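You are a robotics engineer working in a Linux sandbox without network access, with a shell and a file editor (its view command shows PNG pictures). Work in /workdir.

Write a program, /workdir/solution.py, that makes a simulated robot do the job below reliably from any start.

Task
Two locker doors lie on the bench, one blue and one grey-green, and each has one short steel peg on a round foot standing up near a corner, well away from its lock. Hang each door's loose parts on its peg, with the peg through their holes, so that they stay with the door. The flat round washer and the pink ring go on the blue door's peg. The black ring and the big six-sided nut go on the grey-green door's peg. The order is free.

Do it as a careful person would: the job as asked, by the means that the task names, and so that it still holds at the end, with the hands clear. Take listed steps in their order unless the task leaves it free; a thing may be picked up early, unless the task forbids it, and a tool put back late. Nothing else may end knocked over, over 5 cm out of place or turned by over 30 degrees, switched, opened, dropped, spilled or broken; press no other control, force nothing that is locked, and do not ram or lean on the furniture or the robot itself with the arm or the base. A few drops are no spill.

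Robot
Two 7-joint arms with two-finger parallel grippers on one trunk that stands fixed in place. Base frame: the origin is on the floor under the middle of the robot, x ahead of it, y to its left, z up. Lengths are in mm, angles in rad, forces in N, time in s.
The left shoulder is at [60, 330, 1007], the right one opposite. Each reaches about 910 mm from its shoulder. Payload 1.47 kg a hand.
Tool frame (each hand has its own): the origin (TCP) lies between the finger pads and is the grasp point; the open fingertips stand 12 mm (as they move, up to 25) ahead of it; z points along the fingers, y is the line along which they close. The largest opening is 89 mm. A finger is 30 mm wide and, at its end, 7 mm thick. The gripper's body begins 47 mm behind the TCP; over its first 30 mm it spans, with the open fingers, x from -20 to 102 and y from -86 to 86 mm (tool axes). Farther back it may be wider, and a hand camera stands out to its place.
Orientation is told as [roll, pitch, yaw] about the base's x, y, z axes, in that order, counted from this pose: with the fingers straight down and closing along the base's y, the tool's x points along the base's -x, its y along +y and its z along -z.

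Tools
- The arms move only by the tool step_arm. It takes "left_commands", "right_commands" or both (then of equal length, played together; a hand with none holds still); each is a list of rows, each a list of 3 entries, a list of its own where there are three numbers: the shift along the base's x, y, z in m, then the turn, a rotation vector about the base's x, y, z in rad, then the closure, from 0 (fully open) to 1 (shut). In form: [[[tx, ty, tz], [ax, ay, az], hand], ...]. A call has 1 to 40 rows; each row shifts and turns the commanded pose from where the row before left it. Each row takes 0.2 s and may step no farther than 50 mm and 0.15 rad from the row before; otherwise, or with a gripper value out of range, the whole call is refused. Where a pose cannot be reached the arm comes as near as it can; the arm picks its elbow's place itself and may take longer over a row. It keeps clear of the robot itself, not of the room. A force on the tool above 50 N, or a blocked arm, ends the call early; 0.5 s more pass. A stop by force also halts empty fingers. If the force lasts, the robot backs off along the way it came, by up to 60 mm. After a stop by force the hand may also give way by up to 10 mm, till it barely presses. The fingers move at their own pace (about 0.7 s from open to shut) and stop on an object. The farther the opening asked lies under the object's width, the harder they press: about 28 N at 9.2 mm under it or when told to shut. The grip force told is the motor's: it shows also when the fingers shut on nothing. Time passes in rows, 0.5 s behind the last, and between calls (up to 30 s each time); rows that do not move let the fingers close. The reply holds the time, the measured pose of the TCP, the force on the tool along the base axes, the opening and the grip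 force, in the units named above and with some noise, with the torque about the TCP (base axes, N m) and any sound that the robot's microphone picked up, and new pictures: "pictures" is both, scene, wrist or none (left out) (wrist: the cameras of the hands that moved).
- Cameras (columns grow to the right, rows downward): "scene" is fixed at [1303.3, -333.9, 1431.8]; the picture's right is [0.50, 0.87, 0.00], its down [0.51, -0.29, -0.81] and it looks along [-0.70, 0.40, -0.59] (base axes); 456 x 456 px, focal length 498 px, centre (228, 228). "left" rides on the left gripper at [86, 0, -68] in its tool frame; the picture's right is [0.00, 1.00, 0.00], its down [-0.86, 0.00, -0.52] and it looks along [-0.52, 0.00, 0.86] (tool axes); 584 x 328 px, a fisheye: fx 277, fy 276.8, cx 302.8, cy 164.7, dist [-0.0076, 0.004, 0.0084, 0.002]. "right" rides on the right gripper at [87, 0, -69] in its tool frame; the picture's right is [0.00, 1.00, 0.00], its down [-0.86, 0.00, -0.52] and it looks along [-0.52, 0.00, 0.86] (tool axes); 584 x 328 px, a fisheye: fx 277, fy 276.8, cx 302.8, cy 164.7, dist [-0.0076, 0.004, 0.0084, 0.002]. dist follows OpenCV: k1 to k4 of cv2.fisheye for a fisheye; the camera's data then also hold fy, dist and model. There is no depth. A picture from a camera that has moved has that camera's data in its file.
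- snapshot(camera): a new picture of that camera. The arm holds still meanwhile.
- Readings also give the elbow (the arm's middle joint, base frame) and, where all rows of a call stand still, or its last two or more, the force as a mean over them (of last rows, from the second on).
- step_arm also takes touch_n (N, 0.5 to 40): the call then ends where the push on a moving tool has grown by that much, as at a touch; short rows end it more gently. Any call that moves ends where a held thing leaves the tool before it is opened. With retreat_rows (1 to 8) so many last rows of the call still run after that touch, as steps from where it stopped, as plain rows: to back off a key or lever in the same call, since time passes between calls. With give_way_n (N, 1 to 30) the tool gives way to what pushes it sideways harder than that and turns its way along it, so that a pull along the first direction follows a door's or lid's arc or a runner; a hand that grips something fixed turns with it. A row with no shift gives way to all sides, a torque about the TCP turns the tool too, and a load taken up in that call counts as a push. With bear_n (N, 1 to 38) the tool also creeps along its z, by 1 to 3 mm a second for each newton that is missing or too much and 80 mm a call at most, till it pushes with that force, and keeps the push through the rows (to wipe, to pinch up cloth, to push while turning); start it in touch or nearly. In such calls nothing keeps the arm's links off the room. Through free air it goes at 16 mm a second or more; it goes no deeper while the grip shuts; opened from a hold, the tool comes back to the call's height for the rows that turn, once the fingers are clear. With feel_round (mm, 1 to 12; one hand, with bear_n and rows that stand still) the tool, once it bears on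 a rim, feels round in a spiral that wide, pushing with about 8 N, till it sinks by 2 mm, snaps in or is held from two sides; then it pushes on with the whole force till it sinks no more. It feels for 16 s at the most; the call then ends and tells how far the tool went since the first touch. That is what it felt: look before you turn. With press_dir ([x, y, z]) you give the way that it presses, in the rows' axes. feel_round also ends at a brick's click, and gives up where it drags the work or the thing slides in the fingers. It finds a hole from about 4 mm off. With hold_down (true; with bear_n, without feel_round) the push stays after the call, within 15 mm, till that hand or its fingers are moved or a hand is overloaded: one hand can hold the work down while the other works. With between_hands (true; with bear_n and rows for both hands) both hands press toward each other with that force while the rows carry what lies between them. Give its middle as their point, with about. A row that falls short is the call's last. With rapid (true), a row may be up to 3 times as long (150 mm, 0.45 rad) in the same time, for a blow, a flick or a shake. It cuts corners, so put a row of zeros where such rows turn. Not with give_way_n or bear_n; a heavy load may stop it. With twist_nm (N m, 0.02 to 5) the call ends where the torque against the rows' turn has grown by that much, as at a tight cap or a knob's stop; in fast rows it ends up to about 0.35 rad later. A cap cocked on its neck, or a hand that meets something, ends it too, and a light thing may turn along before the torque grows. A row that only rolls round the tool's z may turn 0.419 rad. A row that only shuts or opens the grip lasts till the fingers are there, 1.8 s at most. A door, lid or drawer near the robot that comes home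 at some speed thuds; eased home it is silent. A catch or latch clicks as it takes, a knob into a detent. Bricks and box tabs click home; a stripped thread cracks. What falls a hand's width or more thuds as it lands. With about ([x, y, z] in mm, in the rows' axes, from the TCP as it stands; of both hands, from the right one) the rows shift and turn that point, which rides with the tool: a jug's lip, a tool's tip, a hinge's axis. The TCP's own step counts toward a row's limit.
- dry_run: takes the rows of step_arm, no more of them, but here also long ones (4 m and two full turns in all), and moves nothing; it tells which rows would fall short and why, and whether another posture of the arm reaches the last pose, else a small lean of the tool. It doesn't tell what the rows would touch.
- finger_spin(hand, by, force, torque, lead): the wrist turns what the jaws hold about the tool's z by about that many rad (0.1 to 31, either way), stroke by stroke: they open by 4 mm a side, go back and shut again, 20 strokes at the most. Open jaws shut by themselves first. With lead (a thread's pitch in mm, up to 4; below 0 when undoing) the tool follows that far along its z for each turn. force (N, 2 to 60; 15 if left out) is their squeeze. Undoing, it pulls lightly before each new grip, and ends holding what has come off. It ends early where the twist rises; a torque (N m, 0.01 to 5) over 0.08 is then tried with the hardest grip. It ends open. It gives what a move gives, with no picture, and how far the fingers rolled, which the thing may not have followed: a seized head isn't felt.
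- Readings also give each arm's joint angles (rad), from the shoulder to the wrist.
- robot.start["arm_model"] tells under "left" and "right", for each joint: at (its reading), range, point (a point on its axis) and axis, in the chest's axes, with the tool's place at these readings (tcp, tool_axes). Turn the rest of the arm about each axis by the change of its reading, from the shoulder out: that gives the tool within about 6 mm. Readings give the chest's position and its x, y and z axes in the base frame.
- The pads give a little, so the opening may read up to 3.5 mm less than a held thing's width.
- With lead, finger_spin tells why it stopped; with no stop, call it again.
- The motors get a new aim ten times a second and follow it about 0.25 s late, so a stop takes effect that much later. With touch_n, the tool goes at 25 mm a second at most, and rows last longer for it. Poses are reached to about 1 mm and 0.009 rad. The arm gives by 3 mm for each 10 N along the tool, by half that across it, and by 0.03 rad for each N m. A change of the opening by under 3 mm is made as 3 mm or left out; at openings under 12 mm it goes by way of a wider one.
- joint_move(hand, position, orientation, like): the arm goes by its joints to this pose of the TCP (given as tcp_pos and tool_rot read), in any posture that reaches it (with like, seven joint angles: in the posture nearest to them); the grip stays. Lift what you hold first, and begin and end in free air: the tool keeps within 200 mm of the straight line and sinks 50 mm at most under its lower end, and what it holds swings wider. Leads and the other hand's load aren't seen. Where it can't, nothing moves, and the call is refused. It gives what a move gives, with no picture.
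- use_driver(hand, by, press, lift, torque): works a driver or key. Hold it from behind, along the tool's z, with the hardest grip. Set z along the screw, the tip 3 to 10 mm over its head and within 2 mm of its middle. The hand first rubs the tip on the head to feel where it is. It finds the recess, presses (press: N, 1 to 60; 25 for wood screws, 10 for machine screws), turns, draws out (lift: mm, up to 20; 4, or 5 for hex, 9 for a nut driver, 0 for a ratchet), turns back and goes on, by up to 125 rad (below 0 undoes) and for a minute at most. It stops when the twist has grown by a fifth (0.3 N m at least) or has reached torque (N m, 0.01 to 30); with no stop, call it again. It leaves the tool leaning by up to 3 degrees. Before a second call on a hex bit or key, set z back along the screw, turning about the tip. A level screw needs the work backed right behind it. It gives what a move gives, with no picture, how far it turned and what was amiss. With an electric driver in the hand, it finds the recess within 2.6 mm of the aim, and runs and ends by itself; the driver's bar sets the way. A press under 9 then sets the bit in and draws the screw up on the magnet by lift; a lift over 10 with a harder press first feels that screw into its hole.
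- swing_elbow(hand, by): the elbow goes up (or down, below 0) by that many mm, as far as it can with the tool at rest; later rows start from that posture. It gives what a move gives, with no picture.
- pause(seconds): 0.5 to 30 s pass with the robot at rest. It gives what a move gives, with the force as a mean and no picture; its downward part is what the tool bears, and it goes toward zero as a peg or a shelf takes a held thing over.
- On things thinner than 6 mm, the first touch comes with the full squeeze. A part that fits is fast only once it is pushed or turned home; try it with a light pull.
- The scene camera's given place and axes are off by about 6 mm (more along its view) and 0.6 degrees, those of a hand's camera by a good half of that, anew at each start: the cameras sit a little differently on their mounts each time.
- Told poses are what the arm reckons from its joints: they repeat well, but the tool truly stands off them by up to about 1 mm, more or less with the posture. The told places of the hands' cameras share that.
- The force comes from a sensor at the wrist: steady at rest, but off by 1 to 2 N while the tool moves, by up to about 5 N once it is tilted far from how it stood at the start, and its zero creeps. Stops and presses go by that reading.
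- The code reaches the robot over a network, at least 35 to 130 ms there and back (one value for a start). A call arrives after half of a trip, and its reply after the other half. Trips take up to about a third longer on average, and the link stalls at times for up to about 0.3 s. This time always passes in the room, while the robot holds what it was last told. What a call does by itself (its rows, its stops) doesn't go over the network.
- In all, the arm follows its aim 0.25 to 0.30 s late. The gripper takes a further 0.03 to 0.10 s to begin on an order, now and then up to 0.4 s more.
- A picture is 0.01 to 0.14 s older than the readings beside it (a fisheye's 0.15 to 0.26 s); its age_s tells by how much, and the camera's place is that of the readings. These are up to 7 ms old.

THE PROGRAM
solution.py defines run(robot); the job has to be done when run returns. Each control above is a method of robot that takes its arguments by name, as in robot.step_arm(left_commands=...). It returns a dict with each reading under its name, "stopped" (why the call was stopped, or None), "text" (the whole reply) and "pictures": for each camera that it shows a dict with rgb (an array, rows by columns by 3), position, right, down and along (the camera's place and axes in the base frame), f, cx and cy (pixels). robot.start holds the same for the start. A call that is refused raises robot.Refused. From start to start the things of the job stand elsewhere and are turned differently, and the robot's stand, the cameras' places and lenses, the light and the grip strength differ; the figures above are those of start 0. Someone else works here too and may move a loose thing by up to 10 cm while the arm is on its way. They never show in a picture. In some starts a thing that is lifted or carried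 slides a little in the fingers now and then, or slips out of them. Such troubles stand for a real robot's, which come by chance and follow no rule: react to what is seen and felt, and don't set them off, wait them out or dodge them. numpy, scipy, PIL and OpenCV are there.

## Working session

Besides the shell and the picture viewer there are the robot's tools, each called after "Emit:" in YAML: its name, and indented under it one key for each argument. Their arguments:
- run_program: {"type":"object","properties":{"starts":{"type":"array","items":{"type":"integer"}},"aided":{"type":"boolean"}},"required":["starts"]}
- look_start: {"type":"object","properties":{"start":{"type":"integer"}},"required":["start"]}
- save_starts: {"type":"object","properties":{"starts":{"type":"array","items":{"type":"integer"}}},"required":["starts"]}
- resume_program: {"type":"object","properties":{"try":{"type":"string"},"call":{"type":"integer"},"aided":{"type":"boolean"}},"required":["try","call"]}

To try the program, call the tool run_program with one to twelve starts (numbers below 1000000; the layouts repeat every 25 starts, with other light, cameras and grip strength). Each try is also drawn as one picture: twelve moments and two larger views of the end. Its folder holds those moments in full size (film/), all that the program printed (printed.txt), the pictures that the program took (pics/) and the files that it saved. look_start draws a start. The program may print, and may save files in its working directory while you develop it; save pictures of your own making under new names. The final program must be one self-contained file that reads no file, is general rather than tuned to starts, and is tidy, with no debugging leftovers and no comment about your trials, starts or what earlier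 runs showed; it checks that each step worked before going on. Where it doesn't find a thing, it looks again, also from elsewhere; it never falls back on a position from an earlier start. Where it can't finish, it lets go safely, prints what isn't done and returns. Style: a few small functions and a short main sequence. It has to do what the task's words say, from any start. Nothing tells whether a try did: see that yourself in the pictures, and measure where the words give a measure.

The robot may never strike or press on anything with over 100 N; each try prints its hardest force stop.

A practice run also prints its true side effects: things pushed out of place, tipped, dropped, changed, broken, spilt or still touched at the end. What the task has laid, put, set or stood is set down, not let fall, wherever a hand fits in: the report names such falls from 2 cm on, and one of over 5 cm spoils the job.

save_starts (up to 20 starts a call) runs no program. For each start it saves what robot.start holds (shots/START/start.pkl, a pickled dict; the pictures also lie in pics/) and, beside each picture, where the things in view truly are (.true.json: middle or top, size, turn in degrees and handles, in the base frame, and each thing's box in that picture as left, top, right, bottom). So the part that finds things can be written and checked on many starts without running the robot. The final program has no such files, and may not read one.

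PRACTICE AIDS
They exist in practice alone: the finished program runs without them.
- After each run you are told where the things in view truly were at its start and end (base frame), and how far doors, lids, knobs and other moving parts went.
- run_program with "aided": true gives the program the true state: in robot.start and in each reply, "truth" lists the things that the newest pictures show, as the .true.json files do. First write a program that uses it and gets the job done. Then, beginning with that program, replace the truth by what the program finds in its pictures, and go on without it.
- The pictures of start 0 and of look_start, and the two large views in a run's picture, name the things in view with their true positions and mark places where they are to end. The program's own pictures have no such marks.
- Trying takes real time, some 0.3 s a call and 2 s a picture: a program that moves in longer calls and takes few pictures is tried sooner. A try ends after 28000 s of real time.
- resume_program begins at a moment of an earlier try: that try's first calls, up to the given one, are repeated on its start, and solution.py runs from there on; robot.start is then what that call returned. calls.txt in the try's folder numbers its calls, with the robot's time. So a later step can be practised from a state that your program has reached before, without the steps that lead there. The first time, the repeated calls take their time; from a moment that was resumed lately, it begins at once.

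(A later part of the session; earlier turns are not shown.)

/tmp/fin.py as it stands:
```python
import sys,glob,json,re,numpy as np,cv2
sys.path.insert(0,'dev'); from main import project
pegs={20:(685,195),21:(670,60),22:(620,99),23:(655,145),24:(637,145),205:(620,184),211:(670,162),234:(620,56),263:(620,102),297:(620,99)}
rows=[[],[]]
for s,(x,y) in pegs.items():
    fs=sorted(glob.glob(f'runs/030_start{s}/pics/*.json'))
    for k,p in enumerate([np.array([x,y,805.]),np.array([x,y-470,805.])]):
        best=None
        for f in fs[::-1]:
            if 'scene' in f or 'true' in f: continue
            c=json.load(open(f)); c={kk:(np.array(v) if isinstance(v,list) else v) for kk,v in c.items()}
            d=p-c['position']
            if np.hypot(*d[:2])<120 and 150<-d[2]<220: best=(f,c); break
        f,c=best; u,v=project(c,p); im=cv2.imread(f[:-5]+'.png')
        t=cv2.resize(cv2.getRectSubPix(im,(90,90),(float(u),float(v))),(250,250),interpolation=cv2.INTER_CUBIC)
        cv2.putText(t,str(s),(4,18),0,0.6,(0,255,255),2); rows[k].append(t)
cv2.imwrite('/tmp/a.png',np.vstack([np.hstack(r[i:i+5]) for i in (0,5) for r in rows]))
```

View /tmp/a.png

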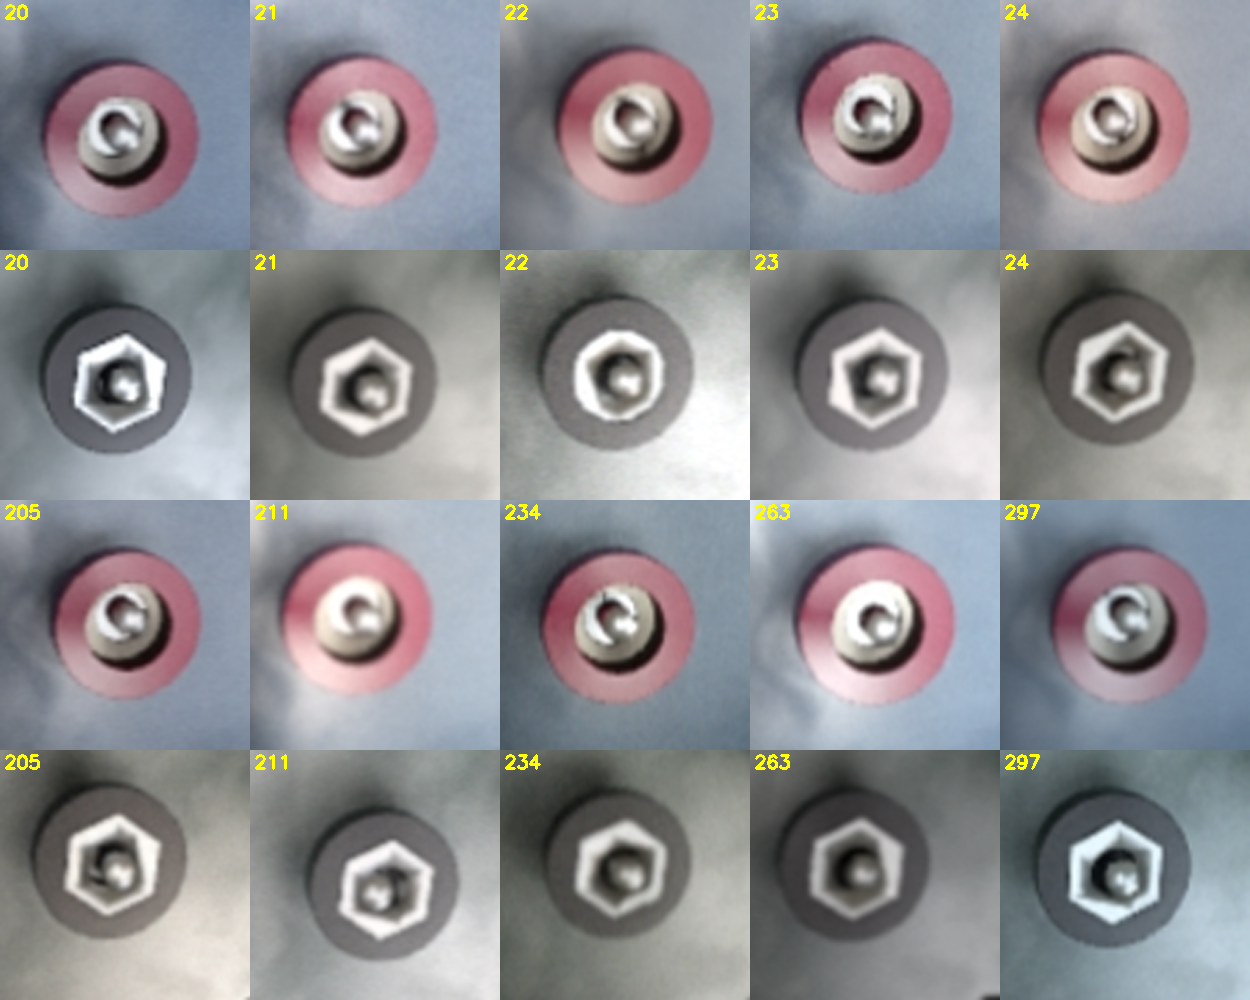

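Emit:
run_program:
  starts: [300,326,352,378,404,431,457,483,510,537,564,591]

```text
start 300: the program ran to its end; ended at 478 s after 253 calls; force stops 0; side effects: none; picture: runs/031_start300/film.png
truly, at the start (base frame, mm): washer middle [722.0, 383.0, 781.0], turned 85.0 degrees; blue locker door's stay stud middle [754.0, 145.0, 796.0], turned -90.0 degrees; handle ring middle [624.0, 8.0, 786.0], turned -152.0 degrees; black handle ring middle [850.0, -165.0, 786.0], turned -94.0 degrees; teal locker door's stay stud middle [754.0, -325.0, 796.0], turned -90.0 degrees; big nut middle [692.0, -120.0, 786.0], turned -154.0 degrees; near latch rod of the blue locker door middle [756.0, -13.0, 793.0], slid to 0.0 (shut 0.0, open 16.0)
truly, at the end (base frame, mm): washer middle [753.0, 144.0, 796.0], turned 59.0 degrees; blue locker door's stay stud middle [754.0, 145.0, 796.0], turned -90.0 degrees; handle ring middle [753.0, 145.0, 804.0], turned -148.0 degrees; black handle ring middle [755.0, -323.0, 801.0], turned -119.0 degrees; teal locker door's stay stud middle [754.0, -325.0, 796.0], turned -90.0 degrees; big nut middle [755.0, -323.0, 801.0], turned -179.0 degrees; near latch rod of the teal locker door middle [756.0, -483.0, 793.0], slid to 0.0 (shut 0.0, open 16.0)
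truly, parts that move: near latch rod of the blue locker door slides from 0 (shut) to 16 (open) mm: 0 at the start, 0 to 0 on the way, -0 at the end; near latch rod of the teal locker door slides from 0 (shut) to 16 (open) mm: 0 at the start, 0 to 0 on the way, 0 at the end; middle bench drawer slides from 0 (shut) to 328 (open) mm: 0 at the start, 0 to 0 on the way, 0 at the end; right bench drawer slides from 0 (shut) to 328 (open) mm: 0 at the start, 0 to 0 on the way, 0 at the end; far latch rod of the teal locker door slides from 0 (shut) to 16 (open) mm: 0 at the start, 0 to 0 on the way, 0 at the end; latch spindle of the blue locker door turns from 0 (shut) to 60 (open) degrees: 0 at the start, 0 to 0 on the way, -0 at the end; far latch rod of the blue locker door slides from 0 (shut) to 16 (open) mm: -0 at the start, -0 to -0 on the way, -0 at the end; left bench drawer slides from 0 (shut) to 328 (open) mm: 0 at the start, 0 to 0 on the way, 0 at the end
Setback with the washer: it did not come up with the fingers.
Setback with the nut: the fingers did not get it.
Setback with the black ring: it has to be taken by its flats.
The washer is on the blue door's peg.
The pink ring is on the blue door's peg.
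The nut is on the grey-green door's peg.
The black ring is on the grey-green door's peg.

start 326: the program ran to its end; ended at 433 s after 212 calls; force stops 0; side effects: none; picture: runs/031_start326/film.png
truly, at the start (base frame, mm): washer middle [817.0, 439.0, 781.0], turned 64.0 degrees; blue locker door's stay stud middle [720.0, 110.0, 796.0], turned -90.0 degrees; handle ring middle [727.0, -167.0, 786.0], turned 129.0 degrees; black handle ring middle [853.0, -186.0, 786.0], turned 6.0 degrees; teal locker door's stay stud middle [720.0, -360.0, 796.0], turned -90.0 degrees; big nut middle [668.0, -209.0, 786.0], turned 70.0 degrees; near latch rod of the blue locker door middle [722.0, -48.0, 793.0], slid to 0.0 (shut 0.0, open 16.0)
truly, at the end (base frame, mm): washer middle [720.0, 110.0, 796.0], turned 41.0 degrees; blue locker door's stay stud middle [720.0, 110.0, 796.0], turned -90.0 degrees; handle ring middle [718.0, 110.0, 804.0], turned 94.0 degrees; black handle ring middle [722.0, -358.0, 801.0], turned -6.0 degrees; teal locker door's stay stud middle [720.0, -360.0, 796.0], turned -90.0 degrees; big nut middle [722.0, -358.0, 801.0], turned 54.0 degrees; near latch rod of the teal locker door middle [722.0, -518.0, 793.0], slid to 0.0 (shut 0.0, open 16.0)
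truly, parts that move: near latch rod of the blue locker door slides from 0 (shut) to 16 (open) mm: 0 at the start, 0 to 0 on the way, 0 at the end; near latch rod of the teal locker door slides from 0 (shut) to 16 (open) mm: 0 at the start, 0 to 0 on the way, 0 at the end; middle bench drawer slides from 0 (shut) to 328 (open) mm: 0 at the start, 0 to 0 on the way, 0 at the end; latch spindle of the blue locker door turns from 0 (shut) to 60 (open) degrees: 0 at the start, 0 to 0 on the way, -0 at the end; right bench drawer slides from 0 (shut) to 328 (open) mm: 0 at the start, 0 to 0 on the way, 0 at the end; far latch rod of the teal locker door slides from 0 (shut) to 16 (open) mm: 0 at the start, 0 to 0 on the way, -0 at the end; far latch rod of the blue locker door slides from 0 (shut) to 16 (open) mm: -0 at the start, -0 to -0 on the way, -0 at the end; left bench drawer slides from 0 (shut) to 328 (open) mm: 0 at the start, 0 to 0 on the way, 0 at the end
Setback with the washer: it had to be drawn nearer.
The washer is on the blue door's peg.
The pink ring is on the blue door's peg.
The nut is on the grey-green door's peg.
The black ring is on the grey-green door's peg.

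start 352: the program ran to its end; ended at 566 s after 297 calls; force stops 0; side effects: none; picture: runs/031_start352/film.png
truly, at the start (base frame, mm): washer middle [532.0, 281.0, 781.0], turned 55.0 degrees; blue locker door's stay stud middle [655.0, 145.0, 796.0], turned -90.0 degrees; handle ring middle [655.0, -182.0, 786.0], turned 6.0 degrees; black handle ring middle [897.0, -198.0, 786.0], turned 122.0 degrees; teal locker door's stay stud middle [655.0, -325.0, 796.0], turned -90.0 degrees; big nut middle [686.0, -129.0, 786.0], turned -2.0 degrees; near latch rod of the blue locker door middle [657.0, -13.0, 793.0], slid to 0.0 (shut 0.0, open 16.0); blue locker door middle [795.0, 60.0, 795.0], turned -90.0 degrees; latch spindle of the blue locker door middle [795.0, 15.0, 809.0], turned to 0.0 degrees (shut 0.0, open 60.0); left bench drawer middle [641.0, 303.0, 650.0], slid to 0.0 (shut 0.0, open 328.0); slotted screw middle [695.0, -455.0, 822.0], turned 90.0 degrees
truly, at the end (base frame, mm): washer middle [655.0, 146.0, 796.0], turned 5.0 degrees; blue locker door's stay stud middle [655.0, 145.0, 796.0], turned -90.0 degrees; handle ring middle [655.0, 146.0, 804.0], turned 39.0 degrees; black handle ring middle [656.0, -323.0, 801.0], turned 117.0 degrees; teal locker door's stay stud middle [655.0, -325.0, 796.0], turned -90.0 degrees; big nut middle [656.0, -323.0, 801.0], turned -3.0 degrees; near latch rod of the teal locker door middle [657.0, -483.0, 793.0], slid to 0.0 (shut 0.0, open 16.0); slotted screw middle [695.0, -455.0, 822.0], turned 90.0 degrees; lock cover middle [795.0, -455.0, 804.0], turned -90.0 degrees; teal locker door middle [795.0, -410.0, 795.0], turned -90.0 degrees; right bench drawer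 middle [640.0, -684.0, 650.0], slid to 0.0 (shut 0.0, open 328.0)
truly, parts that move: near latch rod of the blue locker door slides from 0 (shut) to 16 (open) mm: 0 at the start, 0 to 0 on the way, 0 at the end; latch spindle of the blue locker door turns from 0 (shut) to 60 (open) degrees: 0 at the start, 0 to 0 on the way, 0 at the end; left bench drawer slides from 0 (shut) to 328 (open) mm: 0 at the start, 0 to 0 on the way, 0 at the end; near latch rod of the teal locker door slides from 0 (shut) to 16 (open) mm: 0 at the start, 0 to 0 on the way, 0 at the end; right bench drawer slides from 0 (shut) to 328 (open) mm: 0 at the start, 0 to 0 on the way, 0 at the end; far latch rod of the teal locker door slides from 0 (shut) to 16 (open) mm: 0 at the start, 0 to 0 on the way, 0 at the end; middle bench drawer slides from 0 (shut) to 328 (open) mm: 0 at the start, 0 to 0 on the way, 0 at the end; far latch rod of the blue locker door slides from 0 (shut) to 16 (open) mm: -0 at the start, -0 to -0 on the way, 0 at the end
Setback with the washer: it did not come up with the fingers.
Setback with the washer: stopped in row 4 (left hand): the held thing left the tool.
Setback with the washer: it lay on something and may be held askew.
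The washer is on the blue door's peg.
The pink ring is on the blue door's peg.
The nut is on the grey-green door's peg.
The black ring is on the grey-green door's peg.

start 378: the program ran to its end; ended at 417 s after 213 calls; force stops 0; side effects: none; picture: runs/031_start378/film.png
truly, at the start (base frame, mm): washer middle [691.0, 162.0, 781.0], turned -142.0 degrees; blue locker door's stay stud middle [620.0, 53.0, 796.0], turned -90.0 degrees; handle ring middle [583.0, -253.0, 786.0], turned 119.0 degrees; black handle ring middle [929.0, -218.0, 786.0], turned -167.0 degrees; teal locker door's stay stud middle [620.0, -417.0, 796.0], turned -90.0 degrees; big nut middle [500.0, -285.0, 786.0], turned -174.0 degrees; near latch rod of the blue locker door middle [622.0, -105.0, 793.0], slid to 0.0 (shut 0.0, open 16.0); blue locker door middle [760.0, -32.0, 795.0], turned -90.0 degrees; latch spindle of the blue locker door middle [760.0, -77.0, 809.0], turned to 0.0 degrees (shut 0.0, open 60.0)
truly, at the end (base frame, mm): washer middle [620.0, 53.0, 796.0], turned -172.0 degrees; blue locker door's stay stud middle [620.0, 53.0, 796.0], turned -90.0 degrees; handle ring middle [618.0, 53.0, 804.0], turned 155.0 degrees; black handle ring middle [622.0, -415.0, 802.0], turned 168.0 degrees; teal locker door's stay stud middle [620.0, -417.0, 796.0], turned -90.0 degrees; big nut middle [622.0, -415.0, 801.0], turned 168.0 degrees; slotted screw middle [660.0, -547.0, 822.0], turned 90.0 degrees; near latch rod of the teal locker door middle [622.0, -575.0, 793.0], slid to 0.0 (shut 0.0, open 16.0); lock cover middle [760.0, -547.0, 804.0], turned -90.0 degrees; teal locker door middle [760.0, -502.0, 795.0], turned -90.0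 degrees
truly, parts that move: near latch rod of the blue locker door slides from 0 (shut) to 16 (open) mm: 0 at the start, 0 to 0 on the way, 0 at the end; latch spindle of the blue locker door turns from 0 (shut) to 60 (open) degrees: 0 at the start, 0 to 0 on the way, 0 at the end; near latch rod of the teal locker door slides from 0 (shut) to 16 (open) mm: 0 at the start, 0 to 0 on the way, 0 at the end; middle bench drawer slides from 0 (shut) to 328 (open) mm: 0 at the start, 0 to 0 on the way, 0 at the end; right bench drawer slides from 0 (shut) to 328 (open) mm: 0 at the start, 0 to 0 on the way, 0 at the end; far latch rod of the teal locker door slides from 0 (shut) to 16 (open) mm: 0 at the start, 0 to 0 on the way, 0 at the end; far latch rod of the blue locker door slides from 0 (shut) to 16 (open) mm: -0 at the start, -0 to -0 on the way, 0 at the end; left bench drawer slides from 0 (shut) to 328 (open) mm: 0 at the start, 0 to 0 on the way, 0 at the end
Setback with the black ring: there was no room for the fingers.
The washer is on the blue door's peg.
The pink ring is on the blue door's peg.
The nut is on the grey-green door's peg.
The black ring is on the grey-green door's peg.

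start 404: the program ran to its end; ended at 400 s after 201 calls; force stops 0; side effects: none; picture: runs/031_start404/film.png
truly, at the start (base frame, mm): washer middle [602.0, 218.0, 781.0], turned 139.0 degrees; blue locker door's stay stud middle [670.0, 63.0, 796.0], turned -90.0 degrees; handle ring middle [586.0, -300.0, 786.0], turned -41.0 degrees; black handle ring middle [869.0, -281.0, 786.0], turned -61.0 degrees; teal locker door's stay stud middle [670.0, -407.0, 796.0], turned -90.0 degrees; big nut middle [551.0, -500.0, 786.0], turned -176.0 degrees; near latch rod of the blue locker door middle [672.0, -95.0, 793.0], slid to 0.0 (shut 0.0, open 16.0); near latch rod of the teal locker door middle [672.0, -565.0, 793.0], slid to 0.0 (shut 0.0, open 16.0)
truly, at the end (base frame, mm): washer middle [671.0, 63.0, 796.0], turned 128.0 degrees; blue locker door's stay stud middle [670.0, 63.0, 796.0], turned -90.0 degrees; handle ring middle [669.0, 63.0, 804.0], turned -88.0 degrees; black handle ring middle [670.0, -405.0, 801.0], turned -130.0 degrees; teal locker door's stay stud middle [670.0, -407.0, 796.0], turned -90.0 degrees; big nut middle [670.0, -405.0, 801.0], turned 170.0 degrees; near latch rod of the teal locker door middle [672.0, -565.0, 793.0], slid to -0.0 (shut 0.0, open 16.0); slotted screw middle [710.0, -537.0, 822.0], turned 90.0 degrees; lock cover middle [810.0, -537.0, 804.0], turned -90.0 degrees; teal locker door middle [810.0, -492.0, 795.0], turned -90.0 degrees
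truly, parts that move: near latch rod of the blue locker door slides from 0 (shut) to 16 (open) mm: 0 at the start, 0 to 0 on the way, 0 at the end; near latch rod of the teal locker door slides from 0 (shut) to 16 (open) mm: 0 at the start, 0 to 0 on the way, -0 at the end; middle bench drawer slides from 0 (shut) to 328 (open) mm: 0 at the start, 0 to 0 on the way, 0 at the end; latch spindle of the blue locker door turns from 0 (shut) to 60 (open) degrees: 0 at the start, 0 to 0 on the way, 0 at the end; far latch rod of the teal locker door slides from 0 (shut) to 16 (open) mm: 0 at the start, 0 to 0 on the way, 0 at the end; far latch rod of the blue locker door slides from 0 (shut) to 16 (open) mm: -0 at the start, -0 to -0 on the way, 0 at the end; left bench drawer slides from 0 (shut) to 328 (open) mm: 0 at the start, 0 to 0 on the way, 0 at the end; vice jaw slides from 0 (shut) to 80 (open) mm: 0 at the start, 0 to 0 on the way, 0 at the end
The washer is on the blue door's peg.
The pink ring is on the blue door's peg.
The nut is on the grey-green door's peg.
The black ring is on the grey-green door's peg.

start 431: the program ran to its end; ended at 363 s after 187 calls; force stops 0; side effects: none; picture: runs/031_start431/film.png
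truly, at the start (base frame, mm): washer middle [739.0, 430.0, 781.0], turned -18.0 degrees; blue locker door's stay stud middle [639.0, 195.0, 796.0], turned -90.0 degrees; handle ring middle [555.0, -82.0, 786.0], turned -101.0 degrees; black handle ring middle [806.0, -138.0, 786.0], turned 20.0 degrees; teal locker door's stay stud middle [639.0, -275.0, 796.0], turned -90.0 degrees; big nut middle [614.0, -175.0, 786.0], turned -62.0 degrees; near latch rod of the blue locker door middle [641.0, 37.0, 793.0], slid to 0.0 (shut 0.0, open 16.0); slotted screw middle [679.0, -405.0, 822.0], turned 90.0 degrees; near latch rod of the teal locker door middle [641.0, -433.0, 793.0], slid to 0.0 (shut 0.0, open 16.0); blue locker door middle [779.0, 110.0, 795.0], turned -90.0 degrees; latch spindle of the blue locker door middle [779.0, 65.0, 809.0], turned to 0.0 degrees (shut 0.0, open 60.0); lock cover middle [779.0, -405.0, 804.0], turned -90.0 degrees; teal locker door middle [779.0, -360.0, 795.0], turned -90.0 degrees; left bench drawer middle [690.0, 353.0, 650.0], slid to 0.0 (shut 0.0, open 328.0); middle bench drawer middle [690.0, -140.0, 650.0], slid to 0.0 (shut 0.0, open 328.0)
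truly, at the end (base frame, mm): washer middle [638.0, 195.0, 796.0], turned -35.0 degrees; blue locker door's stay stud middle [639.0, 195.0, 796.0], turned -90.0 degrees; handle ring middle [638.0, 196.0, 804.0], turned -52.0 degrees; black handle ring middle [641.0, -272.0, 801.0], turned 1.0 degrees; teal locker door's stay stud middle [639.0, -275.0, 796.0], turned -90.0 degrees; big nut middle [641.0, -272.0, 801.0], turned -59.0 degrees; near latch rod of the teal locker door middle [641.0, -433.0, 793.0], slid to 0.0 (shut 0.0, open 16.0); slotted screw middle [679.0, -405.0, 822.0], turned 90.0 degrees; lock cover middle [779.0, -405.0, 804.0], turned -90.0 degrees; teal locker door middle [779.0, -360.0, 795.0], turned -90.0 degrees
truly, parts that move: near latch rod of the blue locker door slides from 0 (shut) to 16 (open) mm: 0 at the start, 0 to 0 on the way, 0 at the end; near latch rod of the teal locker door slides from 0 (shut) to 16 (open) mm: 0 at the start, 0 to 0 on the way, 0 at the end; latch spindle of the blue locker door turns from 0 (shut) to 60 (open) degrees: 0 at the start, 0 to 0 on the way, 0 at the end; left bench drawer slides from 0 (shut) to 328 (open) mm: 0 at the start, 0 to 0 on the way, 0 at the end; middle bench drawer slides from 0 (shut) to 328 (open) mm: 0 at the start, 0 to 0 on the way, 0 at the end; right bench drawer slides from 0 (shut) to 328 (open) mm: 0 at the start, 0 to 0 on the way, 0 at the end; far latch rod of the teal locker door slides from 0 (shut) to 16 (open) mm: 0 at the start, 0 to 0 on the way, 0 at the end; far latch rod of the blue locker door slides from 0 (shut) to 16 (open) mm: -0 at the start, -0 to -0 on the way, 0 at the end
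The washer is on the blue door's peg.
The pink ring is on the blue door's peg.
The nut is on the grey-green door's peg.
The black ring is on the grey-green door's peg.

start 457: the program ran to its end; ended at 609 s after 315 calls; force stops 0; side effects: none; picture: runs/031_start457/film.png
truly, at the start (base frame, mm): washer middle [589.0, 397.0, 781.0], turned 175.0 degrees; blue locker door's stay stud middle [620.0, 101.0, 796.0], turned -90.0 degrees; handle ring middle [703.0, -176.0, 786.0], turned 114.0 degrees; black handle ring middle [797.0, -225.0, 786.0], turned -64.0 degrees; teal locker door's stay stud middle [620.0, -369.0, 796.0], turned -90.0 degrees; big nut middle [631.0, -243.0, 786.0], turned -151.0 degrees; near latch rod of the blue locker door middle [622.0, -57.0, 793.0], slid to 0.0 (shut 0.0, open 16.0); latch spindle of the blue locker door middle [760.0, -29.0, 809.0], turned to 0.0 degrees (shut 0.0, open 60.0); blue locker door middle [760.0, 16.0, 795.0], turned -90.0 degrees; slotted screw middle [660.0, -499.0, 822.0], turned 90.0 degrees; near latch rod of the teal locker door middle [622.0, -527.0, 793.0], slid to 0.0 (shut 0.0, open 16.0); middle bench drawer middle [640.0, -190.0, 650.0], slid to 0.0 (shut 0.0, open 328.0)
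truly, at the end (base frame, mm): washer middle [619.0, 102.0, 796.0], turned -135.0 degrees; blue locker door's stay stud middle [620.0, 101.0, 796.0], turned -90.0 degrees; handle ring middle [619.0, 102.0, 804.0], turned 82.0 degrees; black handle ring middle [621.0, -367.0, 801.0], turned -65.0 degrees; teal locker door's stay stud middle [620.0, -369.0, 796.0], turned -90.0 degrees; big nut middle [621.0, -367.0, 801.0], turned 175.0 degrees; near latch rod of the teal locker door middle [622.0, -527.0, 793.0], slid to 0.0 (shut 0.0, open 16.0); slotted screw middle [660.0, -499.0, 822.0], turned 90.0 degrees; lock cover middle [760.0, -499.0, 804.0], turned -90.0 degrees; teal locker door middle [760.0, -454.0, 795.0], turned -90.0 degrees; right bench drawer middle [640.0, -684.0, 650.0], slid to 0.0 (shut 0.0, open 328.0)
truly, parts that move: near latch rod of the blue locker door slides from 0 (shut) to 16 (open) mm: 0 at the start, 0 to 0 on the way, -0 at the end; latch spindle of the blue locker door turns from 0 (shut) to 60 (open) degrees: 0 at the start, 0 to 0 on the way, -0 at the end; near latch rod of the teal locker door slides from 0 (shut) to 16 (open) mm: 0 at the start, 0 to 0 on the way, 0 at the end; middle bench drawer slides from 0 (shut) to 328 (open) mm: 0 at the start, 0 to 0 on the way, 0 at the end; right bench drawer slides from 0 (shut) to 328 (open) mm: 0 at the start, 0 to 0 on the way, 0 at the end; far latch rod of the teal locker door slides from 0 (shut) to 16 (open) mm: 0 at the start, 0 to 0 on the way, 0 at the end; far latch rod of the blue locker door slides from 0 (shut) to 16 (open) mm: -0 at the start, -0 to -0 on the way, -0 at the end; left bench drawer slides from 0 (shut) to 328 (open) mm: 0 at the start, 0 to 0 on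 the way, 0 at the end
Setback with the washer: the fingers did not get it.
Setback with the washer: stopped in row 6 (left hand): the held thing left the tool.
Setback with the nut: the nut is not where it was expected.
The washer is on the blue door's peg.
The pink ring is on the blue door's peg.
The nut is on the grey-green door's peg.
The black ring is on the grey-green door's peg.

start 483: the program ran to its end; ended at 500 s after 257 calls; force stops 0; side effects: none; picture: runs/031_start483/film.png
truly, at the start (base frame, mm): washer middle [664.0, 369.0, 781.0], turned 79.0 degrees; blue locker door's stay stud middle [591.0, 145.0, 796.0], turned -90.0 degrees; handle ring middle [728.0, -143.0, 786.0], turned -111.0 degrees; black handle ring middle [906.0, -168.0, 786.0], turned -151.0 degrees; teal locker door's stay stud middle [591.0, -325.0, 796.0], turned -90.0 degrees; big nut middle [537.0, -160.0, 786.0], turned 75.0 degrees; near latch rod of the blue locker door middle [593.0, -13.0, 793.0], slid to 0.0 (shut 0.0, open 16.0); near latch rod of the teal locker door middle [593.0, -483.0, 793.0], slid to 0.0 (shut 0.0, open 16.0); latch spindle of the blue locker door middle [731.0, 15.0, 809.0], turned to 0.0 degrees (shut 0.0, open 60.0)
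truly, at the end (base frame, mm): washer middle [590.0, 145.0, 796.0], turned 47.0 degrees; blue locker door's stay stud middle [591.0, 145.0, 796.0], turned -90.0 degrees; handle ring middle [591.0, 146.0, 804.0], turned -78.0 degrees; black handle ring middle [592.0, -323.0, 801.0], turned 177.0 degrees; teal locker door's stay stud middle [591.0, -325.0, 796.0], turned -90.0 degrees; big nut middle [592.0, -323.0, 801.0], turned 57.0 degrees; near latch rod of the teal locker door middle [593.0, -483.0, 793.0], slid to 0.0 (shut 0.0, open 16.0); slotted screw middle [631.0, -455.0, 822.0], turned 90.0 degrees; lock cover middle [731.0, -455.0, 804.0], turned -90.0 degrees; teal locker door middle [731.0, -410.0, 795.0], turned -90.0 degrees; right bench drawer middle [640.0, -684.0, 650.0], slid to 0.0 (shut 0.0, open 328.0)
truly, parts that move: near latch rod of the blue locker door slides from 0 (shut) to 16 (open) mm: 0 at the start, 0 to 0 on the way, -0 at the end; near latch rod of the teal locker door slides from 0 (shut) to 16 (open) mm: 0 at the start, 0 to 0 on the way, 0 at the end; latch spindle of the blue locker door turns from 0 (shut) to 60 (open) degrees: 0 at the start, 0 to 0 on the way, -0 at the end; right bench drawer slides from 0 (shut) to 328 (open) mm: 0 at the start, 0 to 0 on the way, 0 at the end; far latch rod of the teal locker door slides from 0 (shut) to 16 (open) mm: 0 at the start, 0 to 0 on the way, 0 at the end; middle bench drawer slides from 0 (shut) to 328 (open) mm: 0 at the start, 0 to 0 on the way, 0 at the end; far latch rod of the blue locker door slides from 0 (shut) to 16 (open) mm: -0 at the start, -0 to -0 on the way, -0 at the end; left bench drawer slides from 0 (shut) to 328 (open) mm: 0 at the start, 0 to 0 on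 the way, 0 at the end
Setback with the nut: stopped in row 5 (right hand): the held thing left the tool.
Setback with the nut: it did not come up with the fingers.
Setback with the black ring: it has to be taken by its flats.
The washer is on the blue door's peg.
The pink ring is on the blue door's peg.
The nut is on the grey-green door's peg.
The black ring is on the grey-green door's peg.

start 510: the program ran to its end; ended at 488 s after 252 calls; force stops 0; side effects: none; picture: runs/031_start510/film.png
truly, at the start (base frame, mm): washer middle [618.0, 264.0, 781.0], turned -118.0 degrees; blue locker door's stay stud middle [670.0, 97.0, 796.0], turned -90.0 degrees; handle ring middle [643.0, -177.0, 786.0], turned -20.0 degrees; black handle ring middle [808.0, -179.0, 786.0], turned -75.0 degrees; teal locker door's stay stud middle [670.0, -373.0, 796.0], turned -90.0 degrees; big nut middle [604.0, -275.0, 786.0], turned -126.0 degrees; near latch rod of the teal locker door middle [672.0, -531.0, 793.0], slid to 0.0 (shut 0.0, open 16.0); near latch rod of the blue locker door middle [672.0, -61.0, 793.0], slid to 0.0 (shut 0.0, open 16.0); lock cover middle [810.0, -503.0, 804.0], turned -90.0 degrees; teal locker door middle [810.0, -458.0, 795.0], turned -90.0 degrees
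truly, at the end (base frame, mm): washer middle [669.0, 97.0, 796.0], turned -133.0 degrees; blue locker door's stay stud middle [670.0, 97.0, 796.0], turned -90.0 degrees; handle ring middle [668.0, 97.0, 804.0], turned -65.0 degrees; black handle ring middle [672.0, -371.0, 801.0], turned -68.0 degrees; teal locker door's stay stud middle [670.0, -373.0, 796.0], turned -90.0 degrees; big nut middle [672.0, -371.0, 801.0], turned -128.0 degrees; near latch rod of the teal locker door middle [672.0, -531.0, 793.0], slid to 0.0 (shut 0.0, open 16.0); slotted screw middle [710.0, -503.0, 822.0], turned 90.0 degrees; lock cover middle [810.0, -503.0, 804.0], turned -90.0 degrees; teal locker door middle [810.0, -458.0, 795.0], turned -90.0 degrees
truly, parts that move: near latch rod of the teal locker door slides from 0 (shut) to 16 (open) mm: 0 at the start, 0 to 0 on the way, 0 at the end; near latch rod of the blue locker door slides from 0 (shut) to 16 (open) mm: 0 at the start, 0 to 0 on the way, 0 at the end; right bench drawer slides from 0 (shut) to 328 (open) mm: 0 at the start, 0 to 0 on the way, 0 at the end; middle bench drawer slides from 0 (shut) to 328 (open) mm: 0 at the start, 0 to 0 on the way, 0 at the end; far latch rod of the teal locker door slides from 0 (shut) to 16 (open) mm: 0 at the start, 0 to 0 on the way, -0 at the end; latch spindle of the blue locker door turns from 0 (shut) to 60 (open) degrees: 0 at the start, 0 to 0 on the way, 0 at the end; far latch rod of the blue locker door slides from 0 (shut) to 16 (open) mm: -0 at the start, -0 to -0 on the way, 0 at the end; left bench drawer slides from 0 (shut) to 328 (open) mm: 0 at the start, 0 to 0 on the way, 0 at the end
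Setback with the black ring: it has to be taken by its flats.
Setback with the black ring: the fingers did not get it.
Setback with the black ring: it has to be taken by its flats.
The washer is on the blue door's peg.
The pink ring is on the blue door's peg.
The nut is on the grey-green door's peg.
The black ring is on the grey-green door's peg.

start 537: the program ran to its end; ended at 480 s after 239 calls; force stops 0; side effects: none; picture: runs/031_start537/film.png
truly, at the start (base frame, mm): washer middle [670.0, 274.0, 781.0], turned 128.0 degrees; blue locker door's stay stud middle [620.0, 140.0, 796.0], turned -90.0 degrees; handle ring middle [707.0, -203.0, 786.0], turned -55.0 degrees; black handle ring middle [800.0, -166.0, 786.0], turned -150.0 degrees; teal locker door's stay stud middle [620.0, -330.0, 796.0], turned -90.0 degrees; big nut middle [505.0, -148.0, 786.0], turned -125.0 degrees; near latch rod of the blue locker door middle [622.0, -18.0, 793.0], slid to 0.0 (shut 0.0, open 16.0); near latch rod of the teal locker door middle [622.0, -488.0, 793.0], slid to 0.0 (shut 0.0, open 16.0); middle bench drawer middle [640.0, -240.0, 650.0], slid to 0.0 (shut 0.0, open 328.0); teal locker door middle [760.0, -415.0, 795.0], turned -90.0 degrees; latch spindle of the blue locker door middle [760.0, 10.0, 809.0], turned to 0.0 degrees (shut 0.0, open 60.0); lock cover middle [760.0, -460.0, 804.0], turned -90.0 degrees
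truly, at the end (base frame, mm): washer middle [620.0, 140.0, 796.0], turned 95.0 degrees; blue locker door's stay stud middle [620.0, 140.0, 796.0], turned -90.0 degrees; handle ring middle [620.0, 142.0, 804.0], turned -20.0 degrees; black handle ring middle [621.0, -328.0, 802.0], turned 175.0 degrees; teal locker door's stay stud middle [620.0, -330.0, 796.0], turned -90.0 degrees; big nut middle [621.0, -328.0, 801.0], turned -125.0 degrees; near latch rod of the teal locker door middle [622.0, -488.0, 793.0], slid to 0.0 (shut 0.0, open 16.0); slotted screw middle [660.0, -460.0, 822.0], turned 90.0 degrees; lock cover middle [760.0, -460.0, 804.0], turned -90.0 degrees; teal locker door middle [760.0, -415.0, 795.0], turned -90.0 degrees
truly, parts that move: near latch rod of the blue locker door slides from 0 (shut) to 16 (open) mm: 0 at the start, 0 to 0 on the way, -0 at the end; near latch rod of the teal locker door slides from 0 (shut) to 16 (open) mm: 0 at the start, 0 to 0 on the way, 0 at the end; middle bench drawer slides from 0 (shut) to 328 (open) mm: 0 at the start, 0 to 0 on the way, 0 at the end; latch spindle of the blue locker door turns from 0 (shut) to 60 (open) degrees: 0 at the start, 0 to 0 on the way, -0 at the end; right bench drawer slides from 0 (shut) to 328 (open) mm: 0 at the start, 0 to 0 on the way, 0 at the end; far latch rod of the teal locker door slides from 0 (shut) to 16 (open) mm: 0 at the start, 0 to 0 on the way, 0 at the end; far latch rod of the blue locker door slides from 0 (shut) to 16 (open) mm: -0 at the start, -0 to -0 on the way, -0 at the end; left bench drawer slides from 0 (shut) to 328 (open) mm: 0 at the start, 0 to 0 on the way, 0 at the end
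Setback with the washer: the fingers did not get it.
Setback with the black ring: it has to be taken by its flats.
The washer is on the blue door's peg.
The pink ring is on the blue door's peg.
The nut is on the grey-green door's peg.
The black ring is on the grey-green door's peg.

start 564: the program ran to its end; ended at 451 s after 229 calls; force stops 0; side effects: none; picture: runs/031_start564/film.png
truly, at the start (base frame, mm): washer middle [677.0, 497.0, 781.0], turned -70.0 degrees; blue locker door's stay stud middle [670.0, 126.0, 796.0], turned -90.0 degrees; handle ring middle [628.0, -158.0, 786.0], turned 172.0 degrees; black handle ring middle [857.0, -237.0, 786.0], turned 35.0 degrees; teal locker door's stay stud middle [670.0, -344.0, 796.0], turned -90.0 degrees; big nut middle [667.0, -246.0, 786.0], turned 46.0 degrees; near latch rod of the blue locker door middle [672.0, -32.0, 793.0], slid to 0.0 (shut 0.0, open 16.0); blue locker door middle [810.0, 41.0, 795.0], turned -90.0 degrees; latch spindle of the blue locker door middle [810.0, -4.0, 809.0], turned to 0.0 degrees (shut 0.0, open 60.0); left bench drawer middle [690.0, 253.0, 650.0], slid to 0.0 (shut 0.0, open 328.0)
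truly, at the end (base frame, mm): washer middle [669.0, 126.0, 796.0], turned -87.0 degrees; blue locker door's stay stud middle [670.0, 126.0, 796.0], turned -90.0 degrees; handle ring middle [669.0, 126.0, 804.0], turned -165.0 degrees; black handle ring middle [671.0, -342.0, 801.0], turned -7.0 degrees; teal locker door's stay stud middle [670.0, -344.0, 796.0], turned -90.0 degrees; big nut middle [671.0, -342.0, 801.0], turned 113.0 degrees; near latch rod of the teal locker door middle [672.0, -502.0, 793.0], slid to 0.0 (shut 0.0, open 16.0); lock cover middle [810.0, -474.0, 804.0], turned -90.0 degrees; teal locker door middle [810.0, -429.0, 795.0], turned -90.0 degrees
truly, parts that move: near latch rod of the blue locker door slides from 0 (shut) to 16 (open) mm: 0 at the start, 0 to 0 on the way, -0 at the end; latch spindle of the blue locker door turns from 0 (shut) to 60 (open) degrees: 0 at the start, 0 to 0 on the way, -0 at the end; left bench drawer slides from 0 (shut) to 328 (open) mm: 0 at the start, 0 to 0 on the way, 0 at the end; near latch rod of the teal locker door slides from 0 (shut) to 16 (open) mm: 0 at the start, 0 to 0 on the way, 0 at the end; middle bench drawer slides from 0 (shut) to 328 (open) mm: 0 at the start, 0 to 0 on the way, 0 at the end; far latch rod of the teal locker door slides from 0 (shut) to 16 (open) mm: 0 at the start, 0 to 0 on the way, -0 at the end; far latch rod of the blue locker door slides from 0 (shut) to 16 (open) mm: -0 at the start, -0 to -0 on the way, -0 at the end; vice jaw slides from 0 (shut) to 80 (open) mm: 0 at the start, 0 to 0 on the way, 0 at the end
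Setback with the washer: the fingers did not get it.
Setback with the black ring: it has to be taken by its flats.
The washer is on the blue door's peg.
The pink ring is on the blue door's peg.
The nut is on the grey-green door's peg.
The black ring is on the grey-green door's peg.

start 591: the program ran to its end; ended at 386 s after 194 calls; force stops 0; side effects: none; picture: runs/031_start591/film.png
truly, at the start (base frame, mm): washer middle [635.0, 392.0, 781.0], turned 53.0 degrees; blue locker door's stay stud middle [608.0, 95.0, 796.0], turned -90.0 degrees; handle ring middle [615.0, -187.0, 786.0], turned -34.0 degrees; black handle ring middle [895.0, -244.0, 786.0], turned -105.0 degrees; teal locker door's stay stud middle [608.0, -375.0, 796.0], turned -90.0 degrees; big nut middle [771.0, -226.0, 786.0], turned 107.0 degrees; near latch rod of the teal locker door middle [610.0, -533.0, 793.0], slid to 0.0 (shut 0.0, open 16.0); near latch rod of the blue locker door middle [610.0, -63.0, 793.0], slid to 0.0 (shut 0.0, open 16.0); teal locker door middle [748.0, -460.0, 795.0], turned -90.0 degrees; lock cover middle [748.0, -505.0, 804.0], turned -90.0 degrees
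truly, at the end (base frame, mm): washer middle [608.0, 95.0, 796.0], turned 23.0 degrees; blue locker door's stay stud middle [608.0, 95.0, 796.0], turned -90.0 degrees; handle ring middle [608.0, 96.0, 804.0], turned -52.0 degrees; black handle ring middle [609.0, -373.0, 801.0], turned -130.0 degrees; teal locker door's stay stud middle [608.0, -375.0, 796.0], turned -90.0 degrees; big nut middle [609.0, -373.0, 801.0], turned 110.0 degrees; near latch rod of the teal locker door middle [610.0, -533.0, 793.0], slid to 0.0 (shut 0.0, open 16.0); slotted screw middle [648.0, -505.0, 822.0], turned 90.0 degrees; lock cover middle [748.0, -505.0, 804.0], turned -90.0 degrees; teal locker door middle [748.0, -460.0, 795.0], turned -90.0 degrees
truly, parts that move: near latch rod of the teal locker door slides from 0 (shut) to 16 (open) mm: 0 at the start, 0 to 0 on the way, 0 at the end; near latch rod of the blue locker door slides from 0 (shut) to 16 (open) mm: 0 at the start, 0 to 0 on the way, 0 at the end; far latch rod of the teal locker door slides from 0 (shut) to 16 (open) mm: 0 at the start, 0 to 0 on the way, 0 at the end; middle bench drawer slides from 0 (shut) to 328 (open) mm: 0 at the start, 0 to 0 on the way, 0 at the end; latch spindle of the blue locker door turns from 0 (shut) to 60 (open) degrees: 0 at the start, 0 to 0 on the way, 0 at the end; far latch rod of the blue locker door slides from 0 (shut) to 16 (open) mm: -0 at the start, -0 to -0 on the way, 0 at the end; left bench drawer slides from 0 (shut) to 328 (open) mm: 0 at the start, 0 to 0 on the way, 0 at the end; vice jaw slides from 0 (shut) to 80 (open) mm: 0 at the start, 0 to 0 on the way, 0 at the end
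The washer is on the blue door's peg.
The pink ring is on the blue door's peg.
The nut is on the grey-green door's peg.
The black ring is on the grey-green door's peg.
```

```bash
cd /workdir && sed -e 's/^pegs=.*/pegs={300:(754,145),326:(720,110),352:(655,145),378:(620,53),404:(670,63),431:(639,195),457:(620,101),483:(591,145),510:(670,97),537:(620,140),564:(670,126),591:(608,95)}/' -e 's/030_start/031_start/' -e 's/r\[i:i+5\]) for i in (0,5)/r[i:i+6]) for i in (0,6)/' -e 's/(250,250)/(210,210)/' /tmp/fin.py > /tmp/fin2.py && python3 /tmp/fin2.py
echo slips: $(grep -l "left the tool\|slipped" runs/03[01]_*/printed.txt | wc -l) tries, $(cat runs/03[01]_*/printed.txt | grep -c "left the tool\|slipped") times
echo missed: $(grep -l "did not come up\|did not get it" runs/03[01]_*/printed.txt | wc -l) tries
echo either: $(grep -l "left the tool\|slipped\|did not come up\|did not get it" runs/03[01]_*/printed.txt | wc -l) tries
cmp solution.py dev/main.py && cmp solution.py runs/031_start591/solution.py && echo same
```

```text
slips: 7 tries, 8 times
missed: 9 tries
either: 11 tries
same
```

View /tmp/a.png

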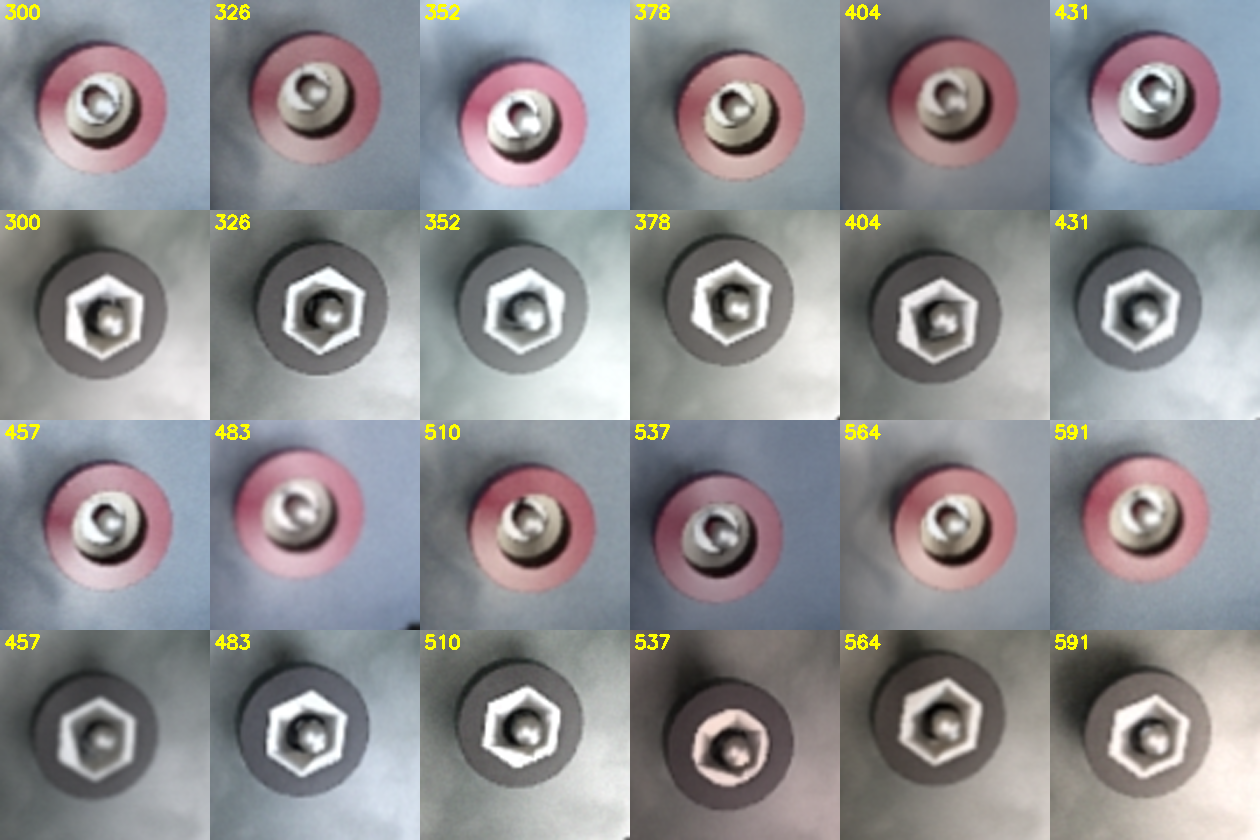

